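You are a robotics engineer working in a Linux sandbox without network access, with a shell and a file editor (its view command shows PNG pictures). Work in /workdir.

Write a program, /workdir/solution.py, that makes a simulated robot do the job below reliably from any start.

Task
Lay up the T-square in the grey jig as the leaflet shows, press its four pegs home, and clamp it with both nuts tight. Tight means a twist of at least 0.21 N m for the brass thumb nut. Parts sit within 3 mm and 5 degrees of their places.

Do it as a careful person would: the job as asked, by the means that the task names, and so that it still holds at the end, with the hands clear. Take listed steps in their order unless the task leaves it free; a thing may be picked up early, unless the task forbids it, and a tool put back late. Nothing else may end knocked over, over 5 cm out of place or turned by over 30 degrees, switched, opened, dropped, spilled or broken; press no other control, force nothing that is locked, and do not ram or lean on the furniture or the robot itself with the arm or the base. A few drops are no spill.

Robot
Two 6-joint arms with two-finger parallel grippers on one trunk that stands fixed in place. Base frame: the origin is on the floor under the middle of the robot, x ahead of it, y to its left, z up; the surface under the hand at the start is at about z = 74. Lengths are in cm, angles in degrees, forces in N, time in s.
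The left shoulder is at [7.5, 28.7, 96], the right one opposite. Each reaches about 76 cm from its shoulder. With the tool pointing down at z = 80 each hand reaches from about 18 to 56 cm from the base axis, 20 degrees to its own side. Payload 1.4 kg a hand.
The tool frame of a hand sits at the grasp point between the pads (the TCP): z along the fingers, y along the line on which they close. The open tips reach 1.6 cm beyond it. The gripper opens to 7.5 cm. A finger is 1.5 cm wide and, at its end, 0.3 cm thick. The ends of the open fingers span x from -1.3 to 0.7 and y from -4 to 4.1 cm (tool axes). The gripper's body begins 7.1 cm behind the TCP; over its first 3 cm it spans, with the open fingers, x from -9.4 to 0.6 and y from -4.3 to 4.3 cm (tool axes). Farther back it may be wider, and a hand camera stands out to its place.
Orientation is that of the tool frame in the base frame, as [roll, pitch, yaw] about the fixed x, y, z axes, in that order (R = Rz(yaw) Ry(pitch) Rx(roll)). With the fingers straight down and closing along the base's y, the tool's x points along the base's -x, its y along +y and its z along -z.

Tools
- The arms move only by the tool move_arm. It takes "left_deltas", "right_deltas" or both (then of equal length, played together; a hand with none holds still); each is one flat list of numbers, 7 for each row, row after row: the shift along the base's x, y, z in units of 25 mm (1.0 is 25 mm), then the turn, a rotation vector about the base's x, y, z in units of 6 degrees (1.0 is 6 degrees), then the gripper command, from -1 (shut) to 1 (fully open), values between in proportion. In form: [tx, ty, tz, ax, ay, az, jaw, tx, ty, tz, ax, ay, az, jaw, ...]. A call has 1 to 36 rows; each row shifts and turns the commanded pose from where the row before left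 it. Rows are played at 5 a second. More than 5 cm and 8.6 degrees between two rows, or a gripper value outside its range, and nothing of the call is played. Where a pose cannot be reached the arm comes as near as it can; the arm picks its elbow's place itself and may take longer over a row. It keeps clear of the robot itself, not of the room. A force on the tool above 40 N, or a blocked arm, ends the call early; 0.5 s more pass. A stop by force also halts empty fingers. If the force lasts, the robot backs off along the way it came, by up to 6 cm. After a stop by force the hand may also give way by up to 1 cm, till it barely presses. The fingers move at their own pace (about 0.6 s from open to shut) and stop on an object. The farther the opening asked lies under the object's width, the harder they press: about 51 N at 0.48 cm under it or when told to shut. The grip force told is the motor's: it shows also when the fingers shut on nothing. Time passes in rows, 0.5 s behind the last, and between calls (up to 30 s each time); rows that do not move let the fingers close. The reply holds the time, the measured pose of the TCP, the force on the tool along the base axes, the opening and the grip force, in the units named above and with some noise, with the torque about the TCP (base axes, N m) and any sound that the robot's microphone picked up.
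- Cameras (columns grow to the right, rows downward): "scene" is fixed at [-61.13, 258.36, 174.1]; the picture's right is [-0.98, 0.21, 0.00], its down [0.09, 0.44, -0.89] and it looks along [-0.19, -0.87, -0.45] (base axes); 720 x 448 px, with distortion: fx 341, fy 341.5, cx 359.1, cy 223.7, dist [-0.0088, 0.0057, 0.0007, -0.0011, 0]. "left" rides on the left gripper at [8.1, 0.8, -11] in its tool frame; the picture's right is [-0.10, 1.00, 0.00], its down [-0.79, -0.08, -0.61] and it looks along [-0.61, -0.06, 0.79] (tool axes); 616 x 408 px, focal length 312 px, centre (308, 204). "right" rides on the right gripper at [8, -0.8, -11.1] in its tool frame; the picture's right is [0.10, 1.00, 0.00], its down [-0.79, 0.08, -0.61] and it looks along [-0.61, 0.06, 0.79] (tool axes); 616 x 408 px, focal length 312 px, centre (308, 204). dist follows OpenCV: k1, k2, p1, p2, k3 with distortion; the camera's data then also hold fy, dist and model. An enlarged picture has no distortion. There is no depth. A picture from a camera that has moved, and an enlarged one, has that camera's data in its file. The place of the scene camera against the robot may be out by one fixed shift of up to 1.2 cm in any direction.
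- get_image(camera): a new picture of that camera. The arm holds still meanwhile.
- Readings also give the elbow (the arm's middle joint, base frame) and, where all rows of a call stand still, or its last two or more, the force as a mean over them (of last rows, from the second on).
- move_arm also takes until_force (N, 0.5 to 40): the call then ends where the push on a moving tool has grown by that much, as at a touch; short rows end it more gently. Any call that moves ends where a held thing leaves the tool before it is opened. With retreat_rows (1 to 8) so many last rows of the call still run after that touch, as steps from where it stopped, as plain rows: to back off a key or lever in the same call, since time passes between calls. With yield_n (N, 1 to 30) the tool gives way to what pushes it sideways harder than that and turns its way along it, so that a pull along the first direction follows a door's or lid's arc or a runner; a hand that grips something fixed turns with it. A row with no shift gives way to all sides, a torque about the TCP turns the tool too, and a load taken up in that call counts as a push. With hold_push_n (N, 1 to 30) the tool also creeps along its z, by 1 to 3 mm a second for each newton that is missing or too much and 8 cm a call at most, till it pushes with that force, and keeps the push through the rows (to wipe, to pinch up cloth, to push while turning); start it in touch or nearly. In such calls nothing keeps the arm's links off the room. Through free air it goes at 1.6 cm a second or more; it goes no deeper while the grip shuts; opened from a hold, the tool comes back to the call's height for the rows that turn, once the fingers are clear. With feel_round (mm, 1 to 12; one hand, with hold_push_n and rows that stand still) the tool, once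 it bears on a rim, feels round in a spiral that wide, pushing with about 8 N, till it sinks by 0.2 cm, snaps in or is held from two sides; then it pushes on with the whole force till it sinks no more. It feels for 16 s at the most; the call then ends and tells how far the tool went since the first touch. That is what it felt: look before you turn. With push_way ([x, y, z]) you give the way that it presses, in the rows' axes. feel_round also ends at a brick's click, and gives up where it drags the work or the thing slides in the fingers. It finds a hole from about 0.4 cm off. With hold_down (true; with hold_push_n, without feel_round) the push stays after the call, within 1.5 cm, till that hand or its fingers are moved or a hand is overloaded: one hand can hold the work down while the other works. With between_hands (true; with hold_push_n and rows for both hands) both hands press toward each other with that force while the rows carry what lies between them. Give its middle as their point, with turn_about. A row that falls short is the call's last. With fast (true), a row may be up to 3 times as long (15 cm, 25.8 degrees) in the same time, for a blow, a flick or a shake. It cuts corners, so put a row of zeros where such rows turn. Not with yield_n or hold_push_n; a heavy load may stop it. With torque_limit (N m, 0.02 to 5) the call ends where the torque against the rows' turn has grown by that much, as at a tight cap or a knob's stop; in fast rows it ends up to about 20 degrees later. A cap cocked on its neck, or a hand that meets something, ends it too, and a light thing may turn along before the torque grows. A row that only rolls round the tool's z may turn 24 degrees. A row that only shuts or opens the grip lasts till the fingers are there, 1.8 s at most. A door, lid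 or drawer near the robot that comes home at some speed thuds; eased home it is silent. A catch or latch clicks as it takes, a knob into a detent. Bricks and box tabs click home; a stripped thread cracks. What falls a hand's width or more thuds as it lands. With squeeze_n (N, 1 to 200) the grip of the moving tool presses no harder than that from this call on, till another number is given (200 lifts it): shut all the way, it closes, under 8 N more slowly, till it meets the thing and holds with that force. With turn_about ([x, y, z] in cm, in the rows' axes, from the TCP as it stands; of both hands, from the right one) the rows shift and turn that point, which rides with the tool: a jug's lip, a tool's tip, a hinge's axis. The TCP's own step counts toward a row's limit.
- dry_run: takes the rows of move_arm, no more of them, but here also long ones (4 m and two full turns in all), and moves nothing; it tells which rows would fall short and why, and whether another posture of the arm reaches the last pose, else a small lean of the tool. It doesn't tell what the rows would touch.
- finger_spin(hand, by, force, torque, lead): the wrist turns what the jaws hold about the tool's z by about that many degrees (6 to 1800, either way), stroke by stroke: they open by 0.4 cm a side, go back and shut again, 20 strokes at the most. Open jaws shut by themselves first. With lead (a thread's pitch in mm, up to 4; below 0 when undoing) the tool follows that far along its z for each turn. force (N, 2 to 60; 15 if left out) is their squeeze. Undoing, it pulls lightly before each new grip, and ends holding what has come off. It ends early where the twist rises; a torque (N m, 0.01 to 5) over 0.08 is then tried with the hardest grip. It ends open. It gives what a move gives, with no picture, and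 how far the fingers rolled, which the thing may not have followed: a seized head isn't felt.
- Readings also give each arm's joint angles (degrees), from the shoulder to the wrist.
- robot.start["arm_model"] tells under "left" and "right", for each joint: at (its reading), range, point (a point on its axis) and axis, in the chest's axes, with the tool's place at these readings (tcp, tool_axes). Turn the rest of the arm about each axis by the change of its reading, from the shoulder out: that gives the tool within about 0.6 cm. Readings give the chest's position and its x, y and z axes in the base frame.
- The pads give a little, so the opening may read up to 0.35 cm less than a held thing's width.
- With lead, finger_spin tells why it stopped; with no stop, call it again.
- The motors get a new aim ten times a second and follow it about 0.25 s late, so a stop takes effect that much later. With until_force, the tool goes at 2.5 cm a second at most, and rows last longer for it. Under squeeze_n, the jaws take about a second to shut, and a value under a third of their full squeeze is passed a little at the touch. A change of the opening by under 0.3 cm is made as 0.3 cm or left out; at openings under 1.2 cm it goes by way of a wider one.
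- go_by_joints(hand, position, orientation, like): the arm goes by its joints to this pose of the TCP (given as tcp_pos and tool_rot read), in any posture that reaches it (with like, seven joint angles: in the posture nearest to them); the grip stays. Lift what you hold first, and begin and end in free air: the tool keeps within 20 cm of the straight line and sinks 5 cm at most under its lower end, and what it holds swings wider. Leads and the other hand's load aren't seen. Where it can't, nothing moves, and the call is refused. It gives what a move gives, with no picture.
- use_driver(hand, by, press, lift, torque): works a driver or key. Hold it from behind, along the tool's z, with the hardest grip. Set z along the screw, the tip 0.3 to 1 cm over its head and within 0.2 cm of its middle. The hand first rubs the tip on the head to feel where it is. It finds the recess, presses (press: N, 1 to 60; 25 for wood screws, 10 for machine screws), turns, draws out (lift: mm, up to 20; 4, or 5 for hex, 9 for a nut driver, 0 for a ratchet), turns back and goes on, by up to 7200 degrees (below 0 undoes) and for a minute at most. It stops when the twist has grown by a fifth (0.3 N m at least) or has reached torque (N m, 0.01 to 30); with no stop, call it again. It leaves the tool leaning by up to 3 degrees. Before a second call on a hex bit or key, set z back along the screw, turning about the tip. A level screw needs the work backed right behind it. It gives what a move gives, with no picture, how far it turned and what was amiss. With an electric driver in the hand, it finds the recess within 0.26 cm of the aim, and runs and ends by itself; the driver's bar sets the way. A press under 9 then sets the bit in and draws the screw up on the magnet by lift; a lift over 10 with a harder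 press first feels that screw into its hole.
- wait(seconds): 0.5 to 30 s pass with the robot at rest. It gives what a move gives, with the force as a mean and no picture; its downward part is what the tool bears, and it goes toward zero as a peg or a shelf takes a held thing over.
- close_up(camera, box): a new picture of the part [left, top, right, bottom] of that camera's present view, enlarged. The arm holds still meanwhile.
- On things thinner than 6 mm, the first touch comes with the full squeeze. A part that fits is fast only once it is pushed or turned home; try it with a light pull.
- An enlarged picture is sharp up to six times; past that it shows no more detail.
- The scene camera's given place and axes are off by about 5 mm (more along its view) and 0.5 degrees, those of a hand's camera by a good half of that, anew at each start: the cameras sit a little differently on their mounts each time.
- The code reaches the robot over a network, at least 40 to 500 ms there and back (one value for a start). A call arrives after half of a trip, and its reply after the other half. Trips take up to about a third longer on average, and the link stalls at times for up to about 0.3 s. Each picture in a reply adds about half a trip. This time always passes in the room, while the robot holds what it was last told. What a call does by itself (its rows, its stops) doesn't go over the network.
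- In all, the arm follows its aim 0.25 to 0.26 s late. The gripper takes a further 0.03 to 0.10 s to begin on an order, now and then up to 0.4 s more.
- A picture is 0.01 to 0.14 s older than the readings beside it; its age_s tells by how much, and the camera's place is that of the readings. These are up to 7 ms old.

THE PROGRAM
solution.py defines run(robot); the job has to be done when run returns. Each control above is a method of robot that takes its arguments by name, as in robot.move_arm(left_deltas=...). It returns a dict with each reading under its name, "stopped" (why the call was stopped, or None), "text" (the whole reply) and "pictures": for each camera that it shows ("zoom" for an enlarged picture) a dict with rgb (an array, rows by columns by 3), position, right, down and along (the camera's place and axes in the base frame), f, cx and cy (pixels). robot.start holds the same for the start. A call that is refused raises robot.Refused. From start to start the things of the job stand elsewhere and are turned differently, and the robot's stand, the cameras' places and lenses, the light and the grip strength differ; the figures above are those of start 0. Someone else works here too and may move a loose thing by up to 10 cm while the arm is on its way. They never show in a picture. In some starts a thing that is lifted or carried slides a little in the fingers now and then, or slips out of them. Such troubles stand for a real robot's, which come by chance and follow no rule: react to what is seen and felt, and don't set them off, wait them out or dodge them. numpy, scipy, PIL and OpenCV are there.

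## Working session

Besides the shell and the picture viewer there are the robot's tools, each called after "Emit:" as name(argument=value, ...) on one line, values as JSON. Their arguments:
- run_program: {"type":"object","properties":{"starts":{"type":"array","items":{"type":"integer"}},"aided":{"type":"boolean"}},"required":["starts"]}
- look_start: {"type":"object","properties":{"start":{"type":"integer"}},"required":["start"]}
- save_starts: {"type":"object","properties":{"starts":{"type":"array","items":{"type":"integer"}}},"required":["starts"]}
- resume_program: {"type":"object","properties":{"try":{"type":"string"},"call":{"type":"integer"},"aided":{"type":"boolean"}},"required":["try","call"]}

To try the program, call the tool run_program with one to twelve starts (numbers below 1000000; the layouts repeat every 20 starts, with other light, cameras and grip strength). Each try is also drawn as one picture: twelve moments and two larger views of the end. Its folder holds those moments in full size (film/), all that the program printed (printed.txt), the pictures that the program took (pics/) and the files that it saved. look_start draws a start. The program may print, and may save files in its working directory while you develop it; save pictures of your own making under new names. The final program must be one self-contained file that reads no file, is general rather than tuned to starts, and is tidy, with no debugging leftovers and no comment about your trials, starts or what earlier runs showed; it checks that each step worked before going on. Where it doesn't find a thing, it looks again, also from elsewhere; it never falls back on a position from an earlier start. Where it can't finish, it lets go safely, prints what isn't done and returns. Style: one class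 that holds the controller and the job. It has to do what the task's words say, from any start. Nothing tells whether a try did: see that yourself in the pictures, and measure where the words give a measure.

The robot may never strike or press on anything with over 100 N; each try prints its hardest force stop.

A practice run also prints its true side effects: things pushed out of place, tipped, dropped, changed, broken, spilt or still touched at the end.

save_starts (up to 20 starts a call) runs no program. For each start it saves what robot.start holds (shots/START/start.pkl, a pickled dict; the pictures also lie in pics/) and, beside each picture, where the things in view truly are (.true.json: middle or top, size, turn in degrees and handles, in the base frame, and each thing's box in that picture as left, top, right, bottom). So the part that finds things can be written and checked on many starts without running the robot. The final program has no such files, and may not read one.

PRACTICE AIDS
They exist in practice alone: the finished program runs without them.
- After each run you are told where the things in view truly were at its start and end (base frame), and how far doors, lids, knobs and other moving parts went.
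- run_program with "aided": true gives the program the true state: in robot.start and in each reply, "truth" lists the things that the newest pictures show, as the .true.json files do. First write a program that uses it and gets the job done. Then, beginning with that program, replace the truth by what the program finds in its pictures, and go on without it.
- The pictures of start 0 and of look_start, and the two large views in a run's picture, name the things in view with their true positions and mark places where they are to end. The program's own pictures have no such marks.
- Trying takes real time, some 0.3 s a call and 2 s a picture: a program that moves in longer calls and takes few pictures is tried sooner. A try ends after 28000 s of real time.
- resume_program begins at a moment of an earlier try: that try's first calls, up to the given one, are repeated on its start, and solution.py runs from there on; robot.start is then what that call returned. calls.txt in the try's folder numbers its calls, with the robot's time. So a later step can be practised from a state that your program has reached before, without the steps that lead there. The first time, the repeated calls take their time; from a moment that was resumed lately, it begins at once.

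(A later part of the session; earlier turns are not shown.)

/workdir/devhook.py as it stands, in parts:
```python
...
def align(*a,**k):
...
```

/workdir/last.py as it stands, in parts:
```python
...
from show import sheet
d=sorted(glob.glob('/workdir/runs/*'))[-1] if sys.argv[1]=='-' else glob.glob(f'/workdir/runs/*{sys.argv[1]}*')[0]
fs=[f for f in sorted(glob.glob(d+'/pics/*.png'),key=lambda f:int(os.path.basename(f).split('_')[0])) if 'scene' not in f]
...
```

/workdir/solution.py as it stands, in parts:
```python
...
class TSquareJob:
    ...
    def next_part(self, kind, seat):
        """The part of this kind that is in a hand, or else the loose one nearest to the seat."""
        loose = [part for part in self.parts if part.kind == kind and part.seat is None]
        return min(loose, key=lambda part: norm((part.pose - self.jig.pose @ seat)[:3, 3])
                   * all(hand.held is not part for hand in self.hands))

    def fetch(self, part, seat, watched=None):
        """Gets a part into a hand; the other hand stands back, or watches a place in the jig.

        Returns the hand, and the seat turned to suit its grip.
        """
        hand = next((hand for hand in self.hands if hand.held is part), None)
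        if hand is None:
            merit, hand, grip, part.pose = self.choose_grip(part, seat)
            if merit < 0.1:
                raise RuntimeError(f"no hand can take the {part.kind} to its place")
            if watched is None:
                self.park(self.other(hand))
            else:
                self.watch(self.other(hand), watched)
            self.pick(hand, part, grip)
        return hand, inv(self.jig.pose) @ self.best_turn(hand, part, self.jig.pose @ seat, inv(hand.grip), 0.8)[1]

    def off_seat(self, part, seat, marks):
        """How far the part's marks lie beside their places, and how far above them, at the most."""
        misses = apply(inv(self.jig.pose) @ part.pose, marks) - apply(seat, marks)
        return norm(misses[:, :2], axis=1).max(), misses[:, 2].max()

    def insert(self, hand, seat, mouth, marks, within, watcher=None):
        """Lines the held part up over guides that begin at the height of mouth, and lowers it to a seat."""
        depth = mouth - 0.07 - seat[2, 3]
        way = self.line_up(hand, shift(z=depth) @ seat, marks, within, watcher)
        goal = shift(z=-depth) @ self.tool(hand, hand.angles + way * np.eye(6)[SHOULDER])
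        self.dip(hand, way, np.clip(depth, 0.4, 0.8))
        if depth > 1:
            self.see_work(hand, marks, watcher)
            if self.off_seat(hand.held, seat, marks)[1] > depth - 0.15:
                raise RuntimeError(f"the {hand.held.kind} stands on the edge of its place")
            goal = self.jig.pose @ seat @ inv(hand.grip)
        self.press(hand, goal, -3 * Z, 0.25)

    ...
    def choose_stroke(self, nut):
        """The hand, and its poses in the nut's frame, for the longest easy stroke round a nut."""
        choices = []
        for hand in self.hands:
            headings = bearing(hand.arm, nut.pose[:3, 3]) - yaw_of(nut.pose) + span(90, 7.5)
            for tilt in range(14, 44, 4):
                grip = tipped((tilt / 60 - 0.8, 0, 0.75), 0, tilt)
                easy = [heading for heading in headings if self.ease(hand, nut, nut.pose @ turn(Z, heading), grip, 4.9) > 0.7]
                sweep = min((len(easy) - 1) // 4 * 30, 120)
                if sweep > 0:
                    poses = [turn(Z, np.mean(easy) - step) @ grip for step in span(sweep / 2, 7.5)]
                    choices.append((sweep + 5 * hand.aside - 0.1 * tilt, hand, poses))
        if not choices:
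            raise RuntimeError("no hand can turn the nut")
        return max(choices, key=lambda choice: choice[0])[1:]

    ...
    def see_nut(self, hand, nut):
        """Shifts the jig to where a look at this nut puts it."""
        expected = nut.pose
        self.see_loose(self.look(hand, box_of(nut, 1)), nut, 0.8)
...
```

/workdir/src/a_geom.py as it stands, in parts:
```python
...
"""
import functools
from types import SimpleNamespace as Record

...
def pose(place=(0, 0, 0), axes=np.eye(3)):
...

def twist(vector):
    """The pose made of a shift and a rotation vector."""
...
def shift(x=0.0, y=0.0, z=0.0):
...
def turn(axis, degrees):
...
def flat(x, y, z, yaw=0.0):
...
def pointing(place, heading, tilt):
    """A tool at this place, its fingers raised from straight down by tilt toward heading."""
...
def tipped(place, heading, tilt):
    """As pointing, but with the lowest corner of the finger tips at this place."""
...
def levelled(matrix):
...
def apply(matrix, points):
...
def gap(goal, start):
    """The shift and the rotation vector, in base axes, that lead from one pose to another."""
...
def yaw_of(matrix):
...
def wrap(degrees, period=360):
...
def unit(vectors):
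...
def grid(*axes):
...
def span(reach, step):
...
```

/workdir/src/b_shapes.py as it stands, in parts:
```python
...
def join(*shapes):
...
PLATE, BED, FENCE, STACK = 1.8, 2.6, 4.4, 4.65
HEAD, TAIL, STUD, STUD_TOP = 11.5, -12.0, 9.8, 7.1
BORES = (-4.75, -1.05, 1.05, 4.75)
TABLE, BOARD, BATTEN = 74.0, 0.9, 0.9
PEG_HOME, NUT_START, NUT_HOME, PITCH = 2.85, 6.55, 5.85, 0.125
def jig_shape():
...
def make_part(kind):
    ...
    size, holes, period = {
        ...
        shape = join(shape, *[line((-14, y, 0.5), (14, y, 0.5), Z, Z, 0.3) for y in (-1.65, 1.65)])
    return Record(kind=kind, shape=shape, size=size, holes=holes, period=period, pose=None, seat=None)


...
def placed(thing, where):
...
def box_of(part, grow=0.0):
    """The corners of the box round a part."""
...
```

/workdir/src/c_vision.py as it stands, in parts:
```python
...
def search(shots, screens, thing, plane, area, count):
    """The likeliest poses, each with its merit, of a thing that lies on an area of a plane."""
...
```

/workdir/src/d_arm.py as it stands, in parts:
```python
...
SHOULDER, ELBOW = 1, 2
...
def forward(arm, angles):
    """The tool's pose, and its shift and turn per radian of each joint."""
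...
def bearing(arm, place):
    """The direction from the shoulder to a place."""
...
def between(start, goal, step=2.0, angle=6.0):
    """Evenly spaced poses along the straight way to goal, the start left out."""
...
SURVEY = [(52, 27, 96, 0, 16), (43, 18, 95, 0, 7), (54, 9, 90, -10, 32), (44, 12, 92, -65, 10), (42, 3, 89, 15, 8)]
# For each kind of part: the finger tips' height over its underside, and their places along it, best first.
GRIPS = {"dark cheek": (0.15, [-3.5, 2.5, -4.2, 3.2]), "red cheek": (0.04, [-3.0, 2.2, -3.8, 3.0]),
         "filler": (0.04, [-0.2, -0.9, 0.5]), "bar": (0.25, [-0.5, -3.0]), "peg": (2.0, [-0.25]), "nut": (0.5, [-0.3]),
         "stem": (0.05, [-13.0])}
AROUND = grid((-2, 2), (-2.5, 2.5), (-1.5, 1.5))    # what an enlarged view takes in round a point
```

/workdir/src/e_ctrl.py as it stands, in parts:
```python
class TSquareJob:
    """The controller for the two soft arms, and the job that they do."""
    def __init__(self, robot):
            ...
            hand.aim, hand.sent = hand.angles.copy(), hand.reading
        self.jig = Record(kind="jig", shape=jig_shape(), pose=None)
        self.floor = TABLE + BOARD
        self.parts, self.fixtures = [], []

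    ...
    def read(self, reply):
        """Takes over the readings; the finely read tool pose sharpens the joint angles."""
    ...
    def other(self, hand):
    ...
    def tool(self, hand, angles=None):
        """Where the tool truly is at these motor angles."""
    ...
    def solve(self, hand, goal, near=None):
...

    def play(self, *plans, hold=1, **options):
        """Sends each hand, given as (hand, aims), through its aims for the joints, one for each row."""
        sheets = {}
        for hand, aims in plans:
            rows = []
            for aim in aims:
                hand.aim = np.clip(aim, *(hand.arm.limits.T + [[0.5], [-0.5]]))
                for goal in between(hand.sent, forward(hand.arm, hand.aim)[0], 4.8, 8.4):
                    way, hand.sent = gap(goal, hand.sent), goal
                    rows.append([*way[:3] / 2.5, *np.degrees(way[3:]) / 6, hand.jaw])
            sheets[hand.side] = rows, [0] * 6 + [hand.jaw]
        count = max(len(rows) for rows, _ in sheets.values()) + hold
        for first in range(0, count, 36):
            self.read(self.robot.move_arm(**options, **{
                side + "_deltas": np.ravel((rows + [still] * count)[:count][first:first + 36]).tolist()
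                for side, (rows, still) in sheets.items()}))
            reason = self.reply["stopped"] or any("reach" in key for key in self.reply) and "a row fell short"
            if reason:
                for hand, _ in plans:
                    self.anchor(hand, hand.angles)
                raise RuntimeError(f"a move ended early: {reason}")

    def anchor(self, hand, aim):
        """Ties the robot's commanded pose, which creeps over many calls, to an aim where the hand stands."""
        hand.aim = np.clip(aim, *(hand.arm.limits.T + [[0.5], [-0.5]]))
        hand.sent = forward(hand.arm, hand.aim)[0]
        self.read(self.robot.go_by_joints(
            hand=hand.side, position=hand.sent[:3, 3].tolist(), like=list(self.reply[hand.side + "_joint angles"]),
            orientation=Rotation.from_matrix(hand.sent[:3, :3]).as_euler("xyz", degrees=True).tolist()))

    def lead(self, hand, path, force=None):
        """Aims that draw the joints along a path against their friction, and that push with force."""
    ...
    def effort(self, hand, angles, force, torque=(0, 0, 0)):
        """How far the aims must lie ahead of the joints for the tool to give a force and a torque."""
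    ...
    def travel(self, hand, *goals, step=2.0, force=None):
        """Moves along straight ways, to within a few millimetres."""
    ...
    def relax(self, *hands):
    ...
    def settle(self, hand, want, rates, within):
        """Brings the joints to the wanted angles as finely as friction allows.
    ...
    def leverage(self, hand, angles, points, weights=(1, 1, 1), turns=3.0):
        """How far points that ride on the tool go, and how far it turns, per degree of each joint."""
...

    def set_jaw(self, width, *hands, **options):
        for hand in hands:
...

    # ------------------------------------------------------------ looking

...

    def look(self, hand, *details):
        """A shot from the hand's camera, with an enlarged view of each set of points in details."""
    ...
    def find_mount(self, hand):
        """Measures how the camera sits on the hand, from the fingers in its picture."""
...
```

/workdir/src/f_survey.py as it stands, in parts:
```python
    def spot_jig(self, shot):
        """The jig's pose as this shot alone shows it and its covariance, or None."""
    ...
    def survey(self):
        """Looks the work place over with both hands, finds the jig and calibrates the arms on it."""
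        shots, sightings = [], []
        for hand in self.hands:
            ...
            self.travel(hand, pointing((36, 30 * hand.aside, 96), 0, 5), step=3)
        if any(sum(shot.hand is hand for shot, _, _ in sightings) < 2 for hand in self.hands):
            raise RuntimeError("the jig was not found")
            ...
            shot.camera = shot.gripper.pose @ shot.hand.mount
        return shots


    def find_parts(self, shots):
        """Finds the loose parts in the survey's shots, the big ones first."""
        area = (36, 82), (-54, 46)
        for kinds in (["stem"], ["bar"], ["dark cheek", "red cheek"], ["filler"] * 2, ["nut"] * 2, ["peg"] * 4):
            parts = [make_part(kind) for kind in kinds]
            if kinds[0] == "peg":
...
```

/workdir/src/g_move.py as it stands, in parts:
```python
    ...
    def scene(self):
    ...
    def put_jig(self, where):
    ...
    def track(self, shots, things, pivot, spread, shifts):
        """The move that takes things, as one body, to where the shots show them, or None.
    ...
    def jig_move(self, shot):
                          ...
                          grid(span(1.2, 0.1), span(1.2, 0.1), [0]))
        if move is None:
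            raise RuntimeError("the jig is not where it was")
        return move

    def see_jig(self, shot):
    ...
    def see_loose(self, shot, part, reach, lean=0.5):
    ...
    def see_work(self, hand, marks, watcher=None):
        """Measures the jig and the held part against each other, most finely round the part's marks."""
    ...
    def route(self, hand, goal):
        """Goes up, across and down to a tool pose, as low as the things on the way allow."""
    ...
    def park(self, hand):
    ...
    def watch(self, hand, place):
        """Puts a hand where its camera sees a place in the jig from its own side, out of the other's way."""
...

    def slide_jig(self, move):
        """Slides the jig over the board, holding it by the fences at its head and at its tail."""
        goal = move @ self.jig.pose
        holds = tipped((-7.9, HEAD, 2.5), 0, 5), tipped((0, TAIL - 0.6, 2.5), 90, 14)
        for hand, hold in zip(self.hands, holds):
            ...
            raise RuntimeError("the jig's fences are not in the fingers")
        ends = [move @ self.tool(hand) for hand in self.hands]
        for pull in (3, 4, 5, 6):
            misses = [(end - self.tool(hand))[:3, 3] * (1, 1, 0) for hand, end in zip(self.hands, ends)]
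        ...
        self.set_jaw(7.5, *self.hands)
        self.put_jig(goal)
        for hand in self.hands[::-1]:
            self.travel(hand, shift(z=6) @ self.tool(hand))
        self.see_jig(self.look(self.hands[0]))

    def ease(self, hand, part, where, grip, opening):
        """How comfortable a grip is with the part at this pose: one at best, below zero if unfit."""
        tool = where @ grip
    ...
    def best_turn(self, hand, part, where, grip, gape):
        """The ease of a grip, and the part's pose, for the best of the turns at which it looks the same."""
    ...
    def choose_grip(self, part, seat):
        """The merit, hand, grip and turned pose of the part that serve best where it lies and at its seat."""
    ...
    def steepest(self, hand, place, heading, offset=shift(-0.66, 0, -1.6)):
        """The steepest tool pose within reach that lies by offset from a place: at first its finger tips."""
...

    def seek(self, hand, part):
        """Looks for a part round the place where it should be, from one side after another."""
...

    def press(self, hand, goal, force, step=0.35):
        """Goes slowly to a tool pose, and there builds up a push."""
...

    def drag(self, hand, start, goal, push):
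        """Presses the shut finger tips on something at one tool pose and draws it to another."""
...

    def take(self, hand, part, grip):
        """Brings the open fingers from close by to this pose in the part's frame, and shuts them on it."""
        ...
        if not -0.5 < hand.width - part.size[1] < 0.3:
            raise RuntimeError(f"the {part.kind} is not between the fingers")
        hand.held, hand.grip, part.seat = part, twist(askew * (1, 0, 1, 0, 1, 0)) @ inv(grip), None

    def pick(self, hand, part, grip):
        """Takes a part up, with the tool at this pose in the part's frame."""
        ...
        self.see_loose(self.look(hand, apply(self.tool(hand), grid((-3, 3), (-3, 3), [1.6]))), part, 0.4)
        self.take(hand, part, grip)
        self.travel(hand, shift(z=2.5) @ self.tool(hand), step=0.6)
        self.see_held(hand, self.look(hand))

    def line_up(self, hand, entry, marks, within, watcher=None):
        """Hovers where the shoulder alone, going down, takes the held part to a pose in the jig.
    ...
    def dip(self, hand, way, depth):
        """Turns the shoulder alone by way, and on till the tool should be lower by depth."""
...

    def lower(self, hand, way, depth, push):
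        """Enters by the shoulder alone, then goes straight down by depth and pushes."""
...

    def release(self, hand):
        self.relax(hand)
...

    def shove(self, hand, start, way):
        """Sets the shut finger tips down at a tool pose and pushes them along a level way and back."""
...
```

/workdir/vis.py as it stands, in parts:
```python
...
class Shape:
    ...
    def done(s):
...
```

```bash
cd /workdir && cp -r src src_ctx5 && python - <<'E'
def sub(fn,old,new,count=1):
    s=open(fn).read(); assert old in s,(fn,old); open(fn,'w').write(s.replace(old,new,count))
def cut(fn,a,b,new):
    s=open(fn).read(); i=s.index(a); j=s.index(b,i) if b else len(s); open(fn,'w').write(s[:i]+new+s[j:])

sub('src/b_shapes.py','period=period, pose=None, seat=None)','period=period,\n                  pose=None, seat=None, home=None, lost=False, turned=0.0)')

e='src/e_ctrl.py'
sub(e,'''self.jig = Record(kind="jig", shape=jig_shape(), pose=None)''','''self.jig = Record(kind="jig", shape=jig_shape(), pose=None, home=None, lost=False)''')
sub(e,'''self.parts, self.fixtures = [], []''','''self.parts, self.fixtures, self.surveys = [], [], 0''')
cut(e,'    def play(','    def anchor(','''    def play(self, *plans, hold=1, **options):
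        """Sends each hand, given as (hand, aims), through its aims for the joints, one for each row.

        Returns whether a torque limit among the options ended the move.
        """
        sheets, pace = {}, 3 if options.get("fast") else 1
        for hand, aims in plans:
            rows = []
            for aim in aims:
                hand.aim = np.clip(aim, *(hand.arm.limits.T + [[0.5], [-0.5]]))
                for goal in between(hand.sent, forward(hand.arm, hand.aim)[0], 4.8 * pace, 8.4 * pace):
                    way, hand.sent = gap(goal, hand.sent), goal
                    rows.append([*way[:3] / 2.5, *np.degrees(way[3:]) / 6, hand.jaw])
            sheets[hand.side] = rows, [0] * 6 + [hand.jaw]
        count = max(len(rows) for rows, _ in sheets.values()) + hold
        for first in range(0, count, 36):
            self.read(self.robot.move_arm(**options, **{
                side + "_deltas": np.ravel((rows + [still] * count)[:count][first:first + 36]).tolist()
                for side, (rows, still) in sheets.items()}))
            reason = self.reply["stopped"] or any("reach" in key for key in self.reply) and "a row fell short"
            if reason:
                for hand, _ in plans:
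                    self.anchor(hand, hand.angles)
                if "torque_limit" in options and "torque" in reason:
                    return True
                raise RuntimeError(f"a move ended early: {reason}")
        return False

''')
sub(e,'''        self.read(self.robot.go_by_joints(
            hand=hand.side, position=hand.sent[:3, 3].tolist(), like=list(self.reply[hand.side + "_joint angles"]),
            orientation=Rotation.from_matrix(hand.sent[:3, :3]).as_euler("xyz", degrees=True).tolist()))
''','''        self.read(self.robot.go_by_joints(
            hand=hand.side, position=hand.sent[:3, 3].tolist(), like=list(self.reply[hand.side + "_joint angles"]),
            orientation=Rotation.from_matrix(hand.sent[:3, :3]).as_euler("xyz", degrees=True).tolist()))
''')
cut(e,'    def set_jaw(','    # ------------------------------------------------------------ looking','''    def set_jaw(self, width, *hands, squeeze=200):
        for hand in hands:
            hand.jaw = float(np.clip(width / 3.75 - 1, -1, 1))
        self.play(*[(hand, []) for hand in hands], hold=2, squeeze_n=squeeze)

''')

f='src/f_survey.py'
cut(f,'        shots, sightings = [], []','        if any(sum(','''        shots, sightings, elsewhere = [], [], shift(*np.array([-1, 2.5, 1]) * (0, 1, -1, 2)[self.surveys % 4])
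        self.surveys += 1
        for hand in self.hands:
            hand.jaw = -1.0
            for x, y, z, heading, tilt in SURVEY:
                self.travel(hand, elsewhere @ pointing((x, y * hand.aside - 6, z), heading * hand.aside, tilt), step=3)
                shots.append(self.look(hand))
                found = self.spot_jig(shots[-1])
                if found:
                    sightings.append((shots[-1], *found))
            self.travel(hand, pointing((36, 30 * hand.aside, 96), 0, 5), step=3)
''')
sub(f,'''        return shots


    def find_parts(self, shots):
        """Finds the loose parts in the survey's shots, the big ones first."""
        area = (36, 82), (-54, 46)
''','''        return shots

    def find_things(self):
        """Finds the jig and then the loose parts, the big ones first."""
        self.parts, self.fixtures = [], []
        shots, area = self.survey(), ((36, 82), (-54, 46))
        self.jig.home = self.jig.pose
''')
sub(f,'''        if move is None:
            raise RuntimeError("the jig is not where it was")''','''        self.jig.lost = move is None
        if self.jig.lost:
            raise RuntimeError("the jig is not where it was")''')
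sub(f,'''        if move is None:
            raise RuntimeError(f"the {part.kind} is not where it was")
        part.pose = move @ part.pose
''','''        part.lost = move is None
        if part.lost:
            raise RuntimeError(f"the {part.kind} is not where it was")
        part.pose = move @ part.pose

    def see_height(self, shot, part, seat):
        """How far a peg or a nut stands above its seat."""
        part.pose = self.jig.pose @ seat
        move = self.track([shot], [part], part.pose, (0.03, 0.03, 1, 0.3, 0.3, 8), grid([0], [0], span(1.3, 0.03)))
        if move is None:
            raise RuntimeError(f"the {part.kind} is not at its place")
        part.pose = move @ part.pose
        return (inv(self.jig.pose) @ part.pose - seat)[2, 3]
''')

g='src/g_move.py'
sub(g,'''    def slide_jig(self, move):
        """Slides the jig over the board, holding it by the fences at its head and at its tail."""
        goal = move @ self.jig.pose
        holds''','''    def slide_jig(self, goal):
        """Slides the jig over the board, holding it by the fences at its head and at its tail."""
        holds''')
sub(g,'''        ends = [move @ self.tool(hand) for hand in self.hands]
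''','''        starts = [self.tool(hand) for hand in self.hands]
        ends = [levelled(goal @ inv(self.jig.pose)) @ start for start in starts]
''')
cut(g,'    def seek(','    def press(','''    def views(self, hand, place, *details):
        """Shots of a place from above, from one side after another."""
        self.park(self.other(hand))
        for aside in (0, -35, 35):
            self.route(hand, self.steepest(hand, place, bearing(hand.arm, place) + aside, shift(5, 0, -18)))
            yield self.look(hand, *details)

    def nearest_hand(self, place):
        return min(self.hands, key=lambda hand: norm(hand.arm.points[0] - place))

    def seek(self, part):
        """Looks for a part round the place where it should be."""
        others, shots, middle = [thing for thing in self.scene() if thing is not part], [], part.pose[:3, 3]
        planes = [part.pose] + [flat(*middle[:2], self.floor + level) for level in (0, BATTEN)]
        area = np.outer((1, 1), (-1, 1)) * (12 + part.size[0] / 2)
        for shot in self.views(self.nearest_hand(middle), middle):
            shots.append(shot)
            merit, where = max((search(shots, others, part, plane, area, 1)[0] for plane in planes), key=lambda one: one[0])
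            move, met, _ = align([shot], [placed(part, where)], others + [shot.gripper], where,
                                 (1, 1, 0.2, 0.3, 0.3, 3), (6, 5, 4, 3, 3, 2, 2, 1.5, 1.5, 1))
            if merit > 0.55 and met > 0.6:
                part.pose, part.lost = move @ where, False
                return
        raise RuntimeError(f"the {part.kind} was not found")

    def seek_jig(self):
        middle = self.jig.pose[:3, 3]
        for shot in self.views(next((hand for hand in self.hands if hand.held), self.hands[0]), middle):
            found = self.spot_jig(shot)
            if found:
                self.put_jig(found[0])
                return self.see_jig(shot)
        raise RuntimeError("the jig was not found")

''')
cut(g,'    def drag(','    def take(','')
sub(g,'''            raise RuntimeError(f"the {part.kind} is not between the fingers")''','''            part.lost = True
            raise RuntimeError(f"the {part.kind} is not between the fingers")''')
sub(g,'''        self.take(hand, part, grip)
        self.travel(hand, shift(z=2.5)''','''        part.home = part.pose
        self.take(hand, part, grip)
        self.travel(hand, shift(z=2.5)''')
cut(g,'    def lower(','    def release(','')
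sub(g,'''    def shove(''','''    def put_back(self, hand):
        """Lays the held part down where it was taken from."""
        part, goal = hand.held, hand.held.home @ inv(hand.grip)
        self.route(hand, shift(z=2.5) @ goal)
        self.press(hand, goal, -2 * Z)
        self.release(hand)
        part.pose = part.home

    def shove(''')
E
cat > src/h_job.py <<'E'

    # ------------------------------------------------------------ laying up

    def every(self, kind):
        return [part for part in self.parts if part.kind == kind]

    def next_part(self, kind, seat):
        """The part of this kind that is in a hand, or else the loose one nearest to the seat."""
        loose = [part for part in self.every(kind) if part.seat is None]
        return min(loose, key=lambda part: norm((part.pose - self.jig.pose @ seat)[:3, 3])
                   * all(hand.held is not part for hand in self.hands))

    def fetch(self, part, seat, watched=False):
        """Gets a part into a hand, while the other hand stands back or watches the seat.

        Returns the hand, and the seat turned to suit its grip.
        """
        hand = next((hand for hand in self.hands if hand.held is part), None)
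        if hand is None:
            if part.lost:
                self.seek(part)
            merit, hand, grip, part.pose = self.choose_grip(part, seat)
            if merit < 0.1:
                raise RuntimeError(f"no hand can take the {part.kind} to its place")
        if watched:
            self.watch(self.other(hand), seat[:3, 3] + 2 * Z)
        else:
            self.park(self.other(hand))
        if hand.held is None:
            self.pick(hand, part, grip)
        return hand, inv(self.jig.pose) @ self.best_turn(hand, part, self.jig.pose @ seat, inv(hand.grip), 0.8)[1]

    def off_seat(self, part, seat, marks):
        """How far the part's marks lie beside their places, and how far above them, at the most."""
        misses = apply(inv(self.jig.pose) @ part.pose, marks) - apply(seat, marks)
        return norm(misses[:, :2], axis=1).max(), misses[:, 2].max()

    def insert(self, hand, seat, mouth, marks):
        """Lines the held part up over guides that begin at the height of mouth, and lowers it to a seat."""
        part, depth = hand.held, mouth - 0.07 - seat[2, 3]
        way = self.line_up(hand, shift(z=depth) @ seat, marks, 0.055)
        goal = shift(z=-depth) @ self.tool(hand, hand.angles + way * np.eye(6)[SHOULDER])
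        self.dip(hand, way, np.clip(depth, 0.4, 0.8))
        if depth > 1:
            self.see_work(hand, marks)
            if self.off_seat(part, seat, marks)[1] > depth - 0.15:
                raise RuntimeError(f"the {part.kind} stands on the edge of its place")
            goal = self.jig.pose @ seat @ inv(hand.grip)
        self.press(hand, goal, -3 * Z, 0.25)
        self.see_work(hand, marks)
        if self.off_seat(part, seat, marks)[1] > 0.18:
            raise RuntimeError(f"the {part.kind} does not lie flat in its place")

    def see_laid(self, shot, part, seat, reach):
        """Measures a part that lies near a seat against the jig."""
        part.pose, part.seat = self.jig.pose @ seat, None
        self.see_jig(shot)
        part.pose = self.jig.pose @ seat
        self.see_loose(shot, part, reach, 2)

    def count_in(self, part, seat):
        """From now on the part belongs to the jig, lying as it was seen, at the seat's height."""
        found = inv(self.jig.pose) @ part.pose
        part.seat = seat if part.kind in ("peg", "nut") else flat(*found[:2, 3], seat[2, 3], yaw_of(found))
        self.put_jig(self.jig.pose)

    def lay(self, kind, seat, mouth, marks, slack=0.25):
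        """Lays a part at a seat in the jig, and sees that it lies there after letting go."""
        part, marks = self.next_part(kind, seat), np.outer(marks, X)
        hand, seat = self.fetch(part, seat)
        self.insert(hand, seat, mouth, marks)
        self.release(hand)
        details = [apply(self.jig.pose @ seat, mark + AROUND) for mark in marks]
        for shot in itertools.chain([self.look(hand, *details)], self.views(hand, part.pose[:3, 3], *details)):
            with contextlib.suppress(RuntimeError):
                self.see_laid(shot, part, seat, slack + 0.3)
                beside, above = self.off_seat(part, seat, marks)
                if beside < slack and above < 0.2:
                    return self.count_in(part, seat)
        raise RuntimeError(f"the {kind} is not in its place")

    def draw_jig(self):
        """Draws the jig nearer, since its far stud lies beyond the reach of both hands."""
        head = self.jig.home @ shift(y=HEAD)
        self.slide_jig(shift(-np.clip(head[0, 3] - 46, 0, 7)) @ head @ turn(Z, -6) @ shift(y=-HEAD))

    def rake(self, stem):
        """Swings the stem's tail toward the robot: first off its batten, then over the board."""
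        hand = self.nearest_hand(apply(stem.pose, TAIL * X))
        near = np.sign(apply(inv(stem.pose), hand.arm.points[0])[1])
        hand.jaw = -1.0
        self.park(self.other(hand))

        def swung(degrees):
            return stem.pose @ shift(8.4) @ turn(Z, -near * degrees) @ shift(-8.4)

        def hook(pull):
            return self.steepest(hand, apply(stem.pose, (-6.5, near * (pull - 3.5), -0.25)), near * (25 - 3 * pull))

        if apply(stem.pose, TAIL * X)[2] > self.floor + BATTEN - 0.4:
            self.route(hand, shift(z=3) @ hook(0))
            self.see_loose(self.look(hand), stem, 1.2)
            self.travel(hand, hook(0), step=0.8)
            self.travel(hand, hook(1), hook(2.5), hook(5.3), step=0.4)
            self.travel(hand, shift(0.5, 0, 0.5) @ self.tool(hand), shift(z=4) @ self.tool(hand), step=1)
            stem.pose = swung(15) @ shift(8.4) @ turn(Y, -2.3) @ shift(-8.4)
        else:
            swings, grip = np.arange(-10, 25), tipped((-13, 0, 0.05), 0, 34)
            eases = np.array([self.ease(hand, stem, swung(swing), grip, 5.6) for swing in swings])
            swing = swings[eases > eases.max() - 0.3].mean()
            first, last = (self.steepest(hand, apply(swung(degrees), (-12, 0, 0.5)), near * (10 + swing / 2 - degrees))
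                           for degrees in (0, 1.15 * swing))
            self.route(hand, shift(z=2) @ first)
            self.press(hand, first, -7 * Z)
            self.travel(hand, last, step=0.4, force=1.5 * unit((last - first)[:3, 3]) - 7 * Z)
            self.relax(hand)
            self.travel(hand, shift(z=3) @ self.tool(hand), step=1)
            stem.pose = swung(swing)
        stem.lost = True
        self.seek(stem)

    def lay_stem(self):
        """Lays the stem in the jig a little short of its stop, holding it by its tail."""
        stem, seat = self.every("stem")[0], shift(y=-2) @ STEM_SEAT
        if not any(hand.held for hand in self.hands):
            if stem.lost:
                self.seek(stem)
            for enough in (0.6, 0.6, 0.5, 0.35, 0.2):
                if self.choose_grip(stem, seat)[0] > enough:
                    break
                self.rake(stem)
        self.lay("stem", seat, FENCE, (-11, -2), slack=0.6)

    def see_stem(self, hand):
        """Measures the stem against the jig. Returns where the middle of its head end lies there."""
        stem, head = self.every("stem")[0], apply(self.jig.pose, (0, HEAD, 4))
        seat = stem.seat
        self.route(hand, self.steepest(hand, head, -20 * hand.aside, shift(2, 0, -6)))
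        try:
            self.see_laid(self.look(hand, apply(self.jig.pose, grid((-8, 8), (HEAD - 3, HEAD + 3), [4]))), stem, seat, 1.2)
        finally:
            self.count_in(stem, seat)
        return apply(stem.seat, 14 * X)

    def push_stem_home(self):
        """Pushes the stem by its tail end against the stop at the head."""
        stem, hand = self.every("stem")[0], self.nearest_hand(apply(self.jig.pose, TAIL * Y))
        for beyond in (1.0, 1.4, 1.8):
            tail, short = apply(stem.seat, -14 * X), HEAD + 1.94 - apply(stem.seat, 14 * X)[1]
            self.shove(hand, self.jig.pose @ tipped((0, tail[1] - 2, 2.7), 90, 33), self.jig.pose[:3, 1] * (short + 0.7 + beyond))
            stem.seat = shift(y=short) @ stem.seat
            if HEAD + 1.94 - self.see_stem(hand)[1] < 0.13:
                return
        raise RuntimeError("the stem does not lie against its stop")

    def lay_filler(self, side):
        """Pushes the stem's head out of the bay on this side (1: the far one), and lays a filler there."""
        stem, hand = self.every("stem")[0], self.nearest_hand(apply(self.jig.pose, TAIL * Y))
        room = 0.15 if side > 0 else -0.02
        for attempt in range(4):
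            off = side * apply(stem.seat, 12 * X)[0]
            if hand.held or off < -room and side > 0 or attempt and off < 0.1 * (side < 0) - room:
                break
            if attempt == 3:
                raise RuntimeError("the stem lies in the filler's way")
            edge = apply(stem.seat, (8, -1.9 * side, 0))[0]
            start, way = (edge + 1.3, off + 1.0) if side > 0 else (edge - 2.0, off + 1.7 + 0.3 * attempt)
            self.shove(hand, self.jig.pose @ tipped((start, 7, 2.8), 0, 30), -side * way * self.jig.pose[:3, 0])
            stem.seat = STEM_SEAT
            self.see_stem(hand)
        self.lay("filler", shift(4.75 * side, HEAD, 3.55), FENCE, (-2.85, 2.85))

    def drive(self, hand):
        """Presses the held peg down ever harder, until it is heard to snap home."""
        self.heard = ""
        for force in range(7, 32, 4):
            self.play((hand, [hand.angles + self.effort(hand, hand.angles, -force * Z)]), hold=3)
            if "snap" in self.heard:
                return

    def set_peg(self, bore):
        """Sets a peg into its hole, with the other hand watching from the side, and presses it home."""
        marks, raised = np.zeros((1, 3)), shift(z=0.3)
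        peg = self.next_part("peg", shift(bore, HEAD, PEG_HOME))
        hand, seat = self.fetch(peg, raised @ shift(bore, HEAD, PEG_HOME), watched=True)
        seat = inv(raised) @ seat
        self.dip(hand, self.line_up(hand, shift(z=STACK - 0.05 - PEG_HOME) @ seat, marks, 0.04, self.other(hand)), 0.8)
        self.see_jig(self.look(hand, box_of(peg, 2)))
        if self.off_seat(peg, seat, marks)[1] > 1.6:
            raise RuntimeError("the peg stands on the edge of its hole")
        grip = inv(hand.grip)
        self.press(hand, self.jig.pose @ shift(z=0.6) @ seat @ grip, -3 * Z, 0.25)
        for _ in range(3):
            self.drive(hand)
            self.release(hand)
            shot = self.look(hand, box_of(peg, 2))
            self.see_jig(shot)
            if self.see_height(shot, peg, seat) < (0.25 if "snap" in self.heard else 0.1):
                return self.count_in(peg, seat)
            self.travel(hand, shift(z=0.2) @ peg.pose @ grip, step=0.8)
            self.take(hand, peg, grip)
        raise RuntimeError("the peg does not go home")

    # ------------------------------------------------------------ clamping

    def nut_on(self, side):
        return max(self.every("nut"), key=lambda nut: side * nut.seat[0, 3])

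    def choose_stroke(self, nut):
        """The hand, its first pose in the nut's frame, and the degrees of the longest easy stroke."""
        choices = []
        for hand in self.hands:
            headings = bearing(hand.arm, nut.pose[:3, 3]) - yaw_of(nut.pose) + span(90, 7.5)
            for tilt in range(14, 44, 4):
                grip = tipped((tilt / 60 - 0.8, 0, 0.75), 0, tilt)
                easy = [heading for heading in headings if self.ease(hand, nut, nut.pose @ turn(Z, heading), grip, 4.9) > 0.7]
                sweep = (len(easy) - 1) // 4 * 30
                if sweep > 0:
                    choices.append((sweep + 5 * hand.aside - 0.1 * tilt, hand, turn(Z, np.mean(easy) + sweep / 2) @ grip, sweep))
        if not choices:
            raise RuntimeError("no hand can turn the nut")
        return max(choices, key=lambda choice: choice[0])[1:]

    def see_nut(self, hand, nut):
        """Shifts the jig to where a look at this nut puts it."""
        expected = nut.pose
        try:
            self.see_loose(self.look(hand, box_of(nut, 1)), nut, 0.8)
        finally:
            self.jig.lost = nut.lost
        self.put_jig(shift(*(nut.pose - expected)[:3, 3]) @ self.jig.pose)

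    def swing(self, hand, nut, first, angles, **options):
        """Takes the tool round a nut, through these clockwise angles from its first pose."""
        path = [hand.angles]
        for angle in angles:
            path.append(self.solve(hand, nut.pose @ turn(Z, -angle) @ first, path[-1])[0])
        return self.play((hand, self.lead(hand, np.array(path[1:]))), **options)

    def work_nut(self, nut, squeeze, stroke):
        """Grips a nut again and again for a stroke, until stroke(hand, first pose, degrees) says enough."""
        hand, first, sweep = self.choose_stroke(nut)
        self.park(self.other(hand))
        hand.jaw = 4.9 / 3.75 - 1
        self.route(hand, shift(z=2.5) @ nut.pose @ first)
        self.see_nut(hand, nut)
        self.travel(hand, nut.pose @ first, step=0.8)
        for count in itertools.count(1):
            if nut.turned > 1.6 * FREE_RUN:
                raise RuntimeError("the nut does not come down on the bar")
            want = self.solve(hand, nut.pose @ first, hand.angles)[0]
            self.settle(hand, want, self.leverage(hand, want, [nut.pose[:3, 3]], (0.6, 0.6, 1), 2), 0.24)
            self.set_jaw(0, hand, squeeze=squeeze)
            if not 2.5 < hand.width < 3.1:
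                raise RuntimeError("the nut is not between the fingers")
            before = self.tool(hand)
            try:
                enough = stroke(hand, first, sweep)
            finally:
                made = -wrap(yaw_of(self.tool(hand) @ inv(before)) + 90) + 90
                nut.turned += made
                nut.seat[2, 3] = max(NUT_START - nut.turned / 360 * PITCH, NUT_HOME - 0.05)
                self.put_jig(self.jig.pose)
            self.anchor(hand, hand.angles)
            self.set_jaw(4.9, hand)
            if enough:
                break
            self.swing(hand, nut, first, np.linspace(made, 0, int(abs(made) / 15) + 3)[1:], fast=True)
            if count % 6 == 0:
                self.see_nut(hand, nut)
        self.travel(hand, shift(z=2.5) @ self.tool(hand), step=1)

    def run_down(self, side, degrees=np.inf):
        """Spins a nut down in a light grip, until it has made so many degrees in all or is snug."""
        nut = self.nut_on(side)

        def stroke(hand, first, sweep):
            left = degrees - nut.turned
            sweep = np.clip(left, 15, sweep)
            if nut.turned + sweep < FREE_RUN - 150:
                return self.swing(hand, nut, first, np.arange(15, sweep + 1, 15), fast=True)
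            return self.swing(hand, nut, first, np.arange(7.5, sweep + 1, 7.5), torque_limit=0.13) or left < sweep + 15

        self.work_nut(nut, 10, stroke)

    def tighten(self, side):
        """Turns a nut on in a hard grip, by small steps, until the wrist reads the full twist."""
        nut = self.nut_on(side)

        def stroke(hand, first, sweep):
            angle, step = wrap(yaw_of(nut.pose @ first @ inv(self.tool(hand)))), 1.0
            while angle < sweep and hand.torque[2] < TIGHT:
                angle, before = angle + step, self.tool(hand)
                self.swing(hand, nut, first, [angle])
                step = min(step + 1, 3) if yaw_of(before @ inv(self.tool(hand))) > 0.7 * step else 1.0
            return hand.torque[2] >= TIGHT

        self.work_nut(nut, 200, stroke)

    def check_clamp(self):
        """Sees that both nuts have come down on the bar."""
        for shot in self.views(self.hands[0], apply(self.jig.pose, (0, HEAD, STACK)), *[box_of(nut, 2) for nut in self.every("nut")]):
            with contextlib.suppress(RuntimeError):
                self.see_jig(shot)
                if all(abs(self.see_height(shot, nut, nut.seat) + nut.seat[2, 3] - NUT_HOME) < 0.3 for nut in self.every("nut")):
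                    return
        raise RuntimeError("a nut is not down on the bar")

    def return_jig(self):
        self.slide_jig(self.jig.home)

    # ------------------------------------------------------------ the job as a whole

    def steps(self):
        """Each step in words, its method and that method's arguments, in the leaflet's order."""
        return [("find the jig and the parts", self.find_things),
                ("draw the jig within reach", self.draw_jig),
                ("lay the dark cheek", self.lay, "dark cheek", shift(0, HEAD, BED), FENCE, (-7.2, 7.2)),
                ("lay the stem", self.lay_stem),
                ("push the stem to its stop", self.push_stem_home),
                ("lay the far filler", self.lay_filler, 1),
                ("lay the near filler", self.lay_filler, -1),
                ("lay the red cheek", self.lay, "red cheek", shift(0, HEAD, 4.05), FENCE, (-7.2, 7.2)),
                *[(f"press peg {number} home", self.set_peg, bore) for number, bore in enumerate(BORES[::-1], 1)],
                ("lay the bar", self.lay, "bar", shift(0, HEAD, STACK), STUD_TOP, (-STUD, STUD)),
                ("set the far nut on", self.lay, "nut", shift(STUD, HEAD, NUT_START), STUD_TOP, [0]),
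                ("set the near nut on", self.lay, "nut", shift(-STUD, HEAD, NUT_START), STUD_TOP, [0]),
                ("run the far nut down", self.run_down, 1, FREE_RUN),
                ("run the near nut down snug", self.run_down, -1),
                ("make the far nut snug", self.run_down, 1),
                ("tighten the far nut", self.tighten, 1),
                ("tighten the near nut", self.tighten, -1),
                ("check the clamp", self.check_clamp)]

    def regroup(self):
        """After a mishap: lets go of all but a carried part, lifts the hands and finds the jig again."""
        for hand in self.hands:
            self.anchor(hand, hand.angles)
            if hand.held and hand.width < hand.held.size[1] - 0.5:
                hand.held.lost, hand.held = True, None
            if not hand.held and hand.jaw == -1 and hand.width > 0.3:
                self.set_jaw(hand.width + 1.2, hand)
            if self.tool(hand)[2, 3] < self.floor + 11:
                self.travel(hand, shift(z=3.5) @ self.tool(hand), step=1)
        if self.jig.lost:
            self.seek_jig()

    def attempt(self, name, step, *arguments):
        """Does a step, and after a mishap tries it again. Returns whether it is done."""
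        for count in range(TRIES):
            try:
                if count:
                    self.regroup()
                step(*arguments)
                return True
            except (RuntimeError, self.robot.Refused) as mishap:
                print(f"While trying to {name}: {mishap}.")
        return False

    def clear_hands(self):
        self.regroup()
        for hand in self.hands:
            if hand.held:
                self.put_back(hand)
        for hand in self.hands:
            self.park(hand)

    def run(self):
        for hand in self.hands:
            self.find_mount(hand)
        undone = self.steps()
        while undone and self.attempt(*undone[0]):
            undone.pop(0)
        undone = [step[0] for step in undone]
        closing = [("put down what the hands hold", self.clear_hands)] * bool(undone)
        closing += [("slide the jig back", self.return_jig)] * (self.jig.home is not None)
        undone += [step[0] for step in closing + [("take the hands away", self.clear_hands)] if not self.attempt(*step)]
        print("Not done: " + "; ".join(undone) + "." if undone else "The T-square is laid up, pegged and clamped.")


def run(robot):
    TSquareJob(robot).run()
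E
python - <<'E'
def sub(fn,old,new,count=1):
    s=open(fn).read(); assert old in s,(fn,old); open(fn,'w').write(s.replace(old,new,count))
sub('src/a_geom.py','import functools\n','import contextlib\nimport functools\nimport itertools\n')
sub('src/d_arm.py','''round a point
''','''round a point
STEM_SEAT = flat(0, HEAD + 1.9 - 14, 3.55, 90)
FREE_RUN = (NUT_START - NUT_HOME) / PITCH * 360     # degrees that take a nut from its start to the bar
TIGHT = 0.45                                        # N m read at the wrist, whose friction takes up to 0.15
TRIES = 5
''')
sub('src/g_move.py','''        starts = [self.tool(hand) for hand in self.hands]
        ends = [levelled(goal @ inv(self.jig.pose)) @ start for start in starts]
''','''        move = levelled(goal) @ inv(levelled(self.jig.pose))
        move[2, 3] = 0
        ends = [move @ self.tool(hand) for hand in self.hands]
''')
sub('src/g_move.py','''        self.put_jig(goal)
''','''        self.put_jig(move @ self.jig.pose)
''')
sub('src/g_move.py','''        self.see_jig(self.look(self.hands[0]))
''','''        self.see_jig(self.look(self.hands[0]))
        if norm(gap(goal, self.jig.pose)[:2]) > 1.2:
            raise RuntimeError("the jig did not slide all the way")
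''')
E
grep -n "squeeze" src/*.py | head
```

```text
src/e_ctrl.py:151:    def set_jaw(self, width, *hands, squeeze=200):
src/e_ctrl.py:154:        self.play(*[(hand, []) for hand in hands], hold=2, squeeze_n=squeeze)
src/h_job.py:240:    def work_nut(self, nut, squeeze, stroke):
src/h_job.py:253:            self.set_jaw(0, hand, squeeze=squeeze)Traceback (most recent call last):
  File "<stdin>", line 81, in <module>
  File "<stdin>", line 2, in sub
AssertionError: ('src/f_survey.py', '        if move is None:\n            raise RuntimeError("the jig is not where it was")')
Traceback (most recent call last):
  File "<stdin>", line 11, in <module>
  File "<stdin>", line 2, in sub
AssertionError: ('src/g_move.py', '        starts = [self.tool(hand) for hand in self.hands]\n        ends = [levelled(goal @ inv(self.jig.pose)) @ start for start in starts]\n')
```

```bash
cd /workdir && grep -n "not where it was" src/*.py; grep -n "def " src/f_survey.py src/g_move.py | head -50
```

```text
src/g_move.py:49:            raise RuntimeError("the jig is not where it was")
src/g_move.py:64:            raise RuntimeError(f"the {part.kind} is not where it was")
src/f_survey.py:1:    def spot_jig(self, shot):
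src/f_survey.py:11:    def calibrate(self, sightings):
src/f_survey.py:18:        def misfit(values):
src/f_survey.py:30:    def survey(self):
src/f_survey.py:51:    def find_things(self):
src/g_move.py:4:    def scene(self):
src/g_move.py:7:    def put_jig(self, where):
src/g_move.py:13:    def track(self, shots, things, pivot, spread, shifts):
src/g_move.py:43:    def jig_move(self, shot):
src/g_move.py:52:    def see_jig(self, shot):
src/g_move.py:55:    def side_view(self, hand, part):
src/g_move.py:61:    def see_loose(self, shot, part, reach, lean=0.5):
src/g_move.py:67:    def see_held(self, hand, *shots):
src/g_move.py:75:    def see_work(self, hand, marks, watcher=None):
src/g_move.py:83:    def clearance(self, tool, width, things, load=()):
src/g_move.py:89:    def raised(self, hand, angles, height):
src/g_move.py:93:    def route(self, hand, goal):
src/g_move.py:117:    def stand(self, hand, where):
src/g_move.py:121:    def park(self, hand):
src/g_move.py:124:    def watch(self, hand, place):
src/g_move.py:129:    def slide_jig(self, move):
src/g_move.py:156:    def ease(self, hand, part, where, grip, opening):
src/g_move.py:167:    def best_turn(self, hand, part, where, grip, gape):
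src/g_move.py:172:    def choose_grip(self, part, seat):
src/g_move.py:185:    def steepest(self, hand, place, heading, offset=shift(-0.66, 0, -1.6)):
src/g_move.py:190:    def seek(self, hand, part):
src/g_move.py:206:    def press(self, hand, goal, force, step=0.35):
src/g_move.py:212:    def drag(self, hand, start, goal, push):
src/g_move.py:222:    def take(self, hand, part, grip):
src/g_move.py:232:    def pick(self, hand, part, grip):
src/g_move.py:243:    def line_up(self, hand, entry, marks, within, watcher=None):
src/g_move.py:264:    def dip(self, hand, way, depth):
src/g_move.py:269:    def lower(self, hand, way, depth, push):
src/g_move.py:275:    def release(self, hand):
src/g_move.py:281:    def shove(self, hand, start, way):
```

```bash
cd /workdir && cat > ed.py <<'E'
def sub(fn,old,new,count=1):
    fn='/workdir/'+fn; s=open(fn).read(); assert old in s,(fn,old); open(fn,'w').write(s.replace(old,new,count))
def cut(fn,a,b,new):
    fn='/workdir/'+fn; s=open(fn).read(); i=s.index(a); j=s.index(b,i) if b else len(s); open(fn,'w').write(s[:i]+new+s[j:])
A,B,C,D,E,F,G,H=('src/'+n+'.py' for n in 'a_geom b_shapes c_vision d_arm e_ctrl f_survey g_move h_job'.split())
E
python - <<'EOF'
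from ed import *
g=G
sub(g,'''        if move is None:
            raise RuntimeError("the jig is not where it was")''','''        self.jig.lost = move is None
        if self.jig.lost:
            raise RuntimeError("the jig is not where it was")''')
sub(g,'''        if move is None:
            raise RuntimeError(f"the {part.kind} is not where it was")
        part.pose = move @ part.pose
''','''        part.lost = move is None
        if part.lost:
            raise RuntimeError(f"the {part.kind} is not where it was")
        part.pose = move @ part.pose

    def see_height(self, shot, part, seat):
        """How far a peg or a nut stands above its seat."""
        part.pose = self.jig.pose @ seat
        move = self.track([shot], [part], part.pose, (0.03, 0.03, 1, 0.3, 0.3, 8), grid([0], [0], span(1.3, 0.03)))
        if move is None:
            raise RuntimeError(f"the {part.kind} is not at its place")
        part.pose = move @ part.pose
        return (inv(self.jig.pose) @ part.pose - seat)[2, 3]
''')
sub(g,'''    def slide_jig(self, move):
        """Slides the jig over the board, holding it by the fences at its head and at its tail."""
        goal = move @ self.jig.pose
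        holds''','''    def slide_jig(self, goal):
        """Slides the jig over the board, holding it by the fences at its head and at its tail."""
        holds''')
sub(g,'''        ends = [move @ self.tool(hand) for hand in self.hands]
''','''        move = levelled(goal) @ inv(levelled(self.jig.pose))
        move[2, 3] = 0
        ends = [move @ self.tool(hand) for hand in self.hands]
''')
sub(g,'''        self.put_jig(goal)
''','''        self.put_jig(move @ self.jig.pose)
''')
sub(g,'''        self.see_jig(self.look(self.hands[0]))
''','''        self.see_jig(self.look(self.hands[0]))
        if norm(gap(goal, self.jig.pose)[:2]) > 1.2:
            raise RuntimeError("the jig did not slide all the way")
''')
cut(g,'    def seek(','    def press(','''    def views(self, hand, place, *details):
        """Shots of a place from above, from one side after another."""
        self.park(self.other(hand))
        for aside in (0, -35, 35):
            self.route(hand, self.steepest(hand, place, bearing(hand.arm, place) + aside, shift(5, 0, -18)))
            yield self.look(hand, *details)

    def nearest_hand(self, place):
        return min(self.hands, key=lambda hand: norm(hand.arm.points[0] - place))

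    def seek(self, part):
        """Looks for a part round the place where it should be."""
        others, shots, middle = [thing for thing in self.scene() if thing is not part], [], part.pose[:3, 3]
        planes = [part.pose] + [flat(*middle[:2], self.floor + level) for level in (0, BATTEN)]
        area = np.outer((1, 1), (-1, 1)) * (12 + part.size[0] / 2)
        for shot in self.views(self.nearest_hand(middle), middle):
            shots.append(shot)
            merit, where = max((search(shots, others, part, plane, area, 1)[0] for plane in planes), key=lambda one: one[0])
            move, met, _ = align([shot], [placed(part, where)], others + [shot.gripper], where,
                                 (1, 1, 0.2, 0.3, 0.3, 3), (6, 5, 4, 3, 3, 2, 2, 1.5, 1.5, 1))
            if merit > 0.55 and met > 0.6:
                part.pose, part.lost = move @ where, False
                return
        raise RuntimeError(f"the {part.kind} was not found")

    def seek_jig(self):
        middle = self.jig.pose[:3, 3]
        for shot in self.views(next((hand for hand in self.hands if hand.held), self.hands[0]), middle):
            found = self.spot_jig(shot)
            if found:
                self.put_jig(found[0])
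                return self.see_jig(shot)
        raise RuntimeError("the jig was not found")

''')
cut(g,'    def drag(','    def take(','')
sub(g,'''            raise RuntimeError(f"the {part.kind} is not between the fingers")''','''            part.lost = True
            raise RuntimeError(f"the {part.kind} is not between the fingers")''')
sub(g,'''        self.take(hand, part, grip)
        self.travel(hand, shift(z=2.5)''','''        part.home = part.pose
        self.take(hand, part, grip)
        self.travel(hand, shift(z=2.5)''')
cut(g,'    def lower(','    def release(','')
sub(g,'''    def shove(''','''    def put_back(self, hand):
        """Lays the held part down where it was taken from."""
        part, goal = hand.held, hand.held.home @ inv(hand.grip)
        self.route(hand, shift(z=2.5) @ goal)
        self.press(hand, goal, -2 * Z)
        self.release(hand)
        part.pose = part.home

    def shove(''')
EOF
sed -n 28,75p src/f_survey.py; head -12 src/a_geom.py; grep -n "TRIES\|FREE_RUN =" src/d_arm.py
```

```text
        return misfit(least_squares(misfit, start, x_scale=np.r_[1, 1, 1, expected], loss="soft_l1", f_scale=2).x)

    def survey(self):
        """Looks the work place over with both hands, finds the jig and calibrates the arms on it."""
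        shots, sightings, elsewhere = [], [], shift(*np.array([-1, 2.5, 1]) * (0, 1, -1, 2)[self.surveys % 4])
        self.surveys += 1
        for hand in self.hands:
            hand.jaw = -1.0
            for x, y, z, heading, tilt in SURVEY:
                self.travel(hand, elsewhere @ pointing((x, y * hand.aside - 6, z), heading * hand.aside, tilt), step=3)
                shots.append(self.look(hand))
                found = self.spot_jig(shots[-1])
                if found:
                    sightings.append((shots[-1], *found))
            self.travel(hand, pointing((36, 30 * hand.aside, 96), 0, 5), step=3)
        if any(sum(shot.hand is hand for shot, _, _ in sightings) < 2 for hand in self.hands):
            raise RuntimeError("the jig was not found")
        self.calibrate(sightings)
        for shot in shots:
            shot.gripper.pose = self.tool(shot.hand, shot.angles)
            shot.camera = shot.gripper.pose @ shot.hand.mount
        return shots

    def find_things(self):
        """Finds the jig and then the loose parts, the big ones first."""
        self.parts, self.fixtures = [], []
        shots, area = self.survey(), ((36, 82), (-54, 46))
        self.jig.home = self.jig.pose
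        for kinds in (["stem"], ["bar"], ["dark cheek", "red cheek"], ["filler"] * 2, ["nut"] * 2, ["peg"] * 4):
            parts = [make_part(kind) for kind in kinds]
            if kinds[0] == "peg":
                found = search_pegs(shots, self.scene(), self.floor, area, len(parts))
            else:
                found = search(shots, self.scene(), parts[0], shift(z=self.floor + BATTEN * (kinds[0] != "nut")), area, len(parts))
            if found[-1][0] < (0.9 if kinds[0] == "peg" else 0.62):
                raise RuntimeError(f"a {kinds[0]} was not found")
            if "red cheek" in kinds:
                found.sort(key=lambda one: redness(shots, apply(one[1], grid(span(6, 1), (-1, 1), [0.8]))))
            for part, (_, where) in zip(parts, found):
                part.pose = where
                if part.kind == "peg":
                    self.fixtures.append(Record(kind="socket", shape=socket_shape(), pose=where))
            self.parts += parts
"""Lays up the T-square in its jig, presses the four pegs home and clamps it with both nuts.

Lengths are in cm and angles in degrees, except inside twists (radians). A pose is a 4 x 4 matrix.
"""
import contextlib
import functools
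import itertools
from types import SimpleNamespace as Record

import cv2
import numpy as np
from numpy.linalg import inv, norm
82:FREE_RUN = (NUT_START - NUT_HOME) / PITCH * 360     # degrees that take a nut from its start to the bar
84:TRIES = 5
```

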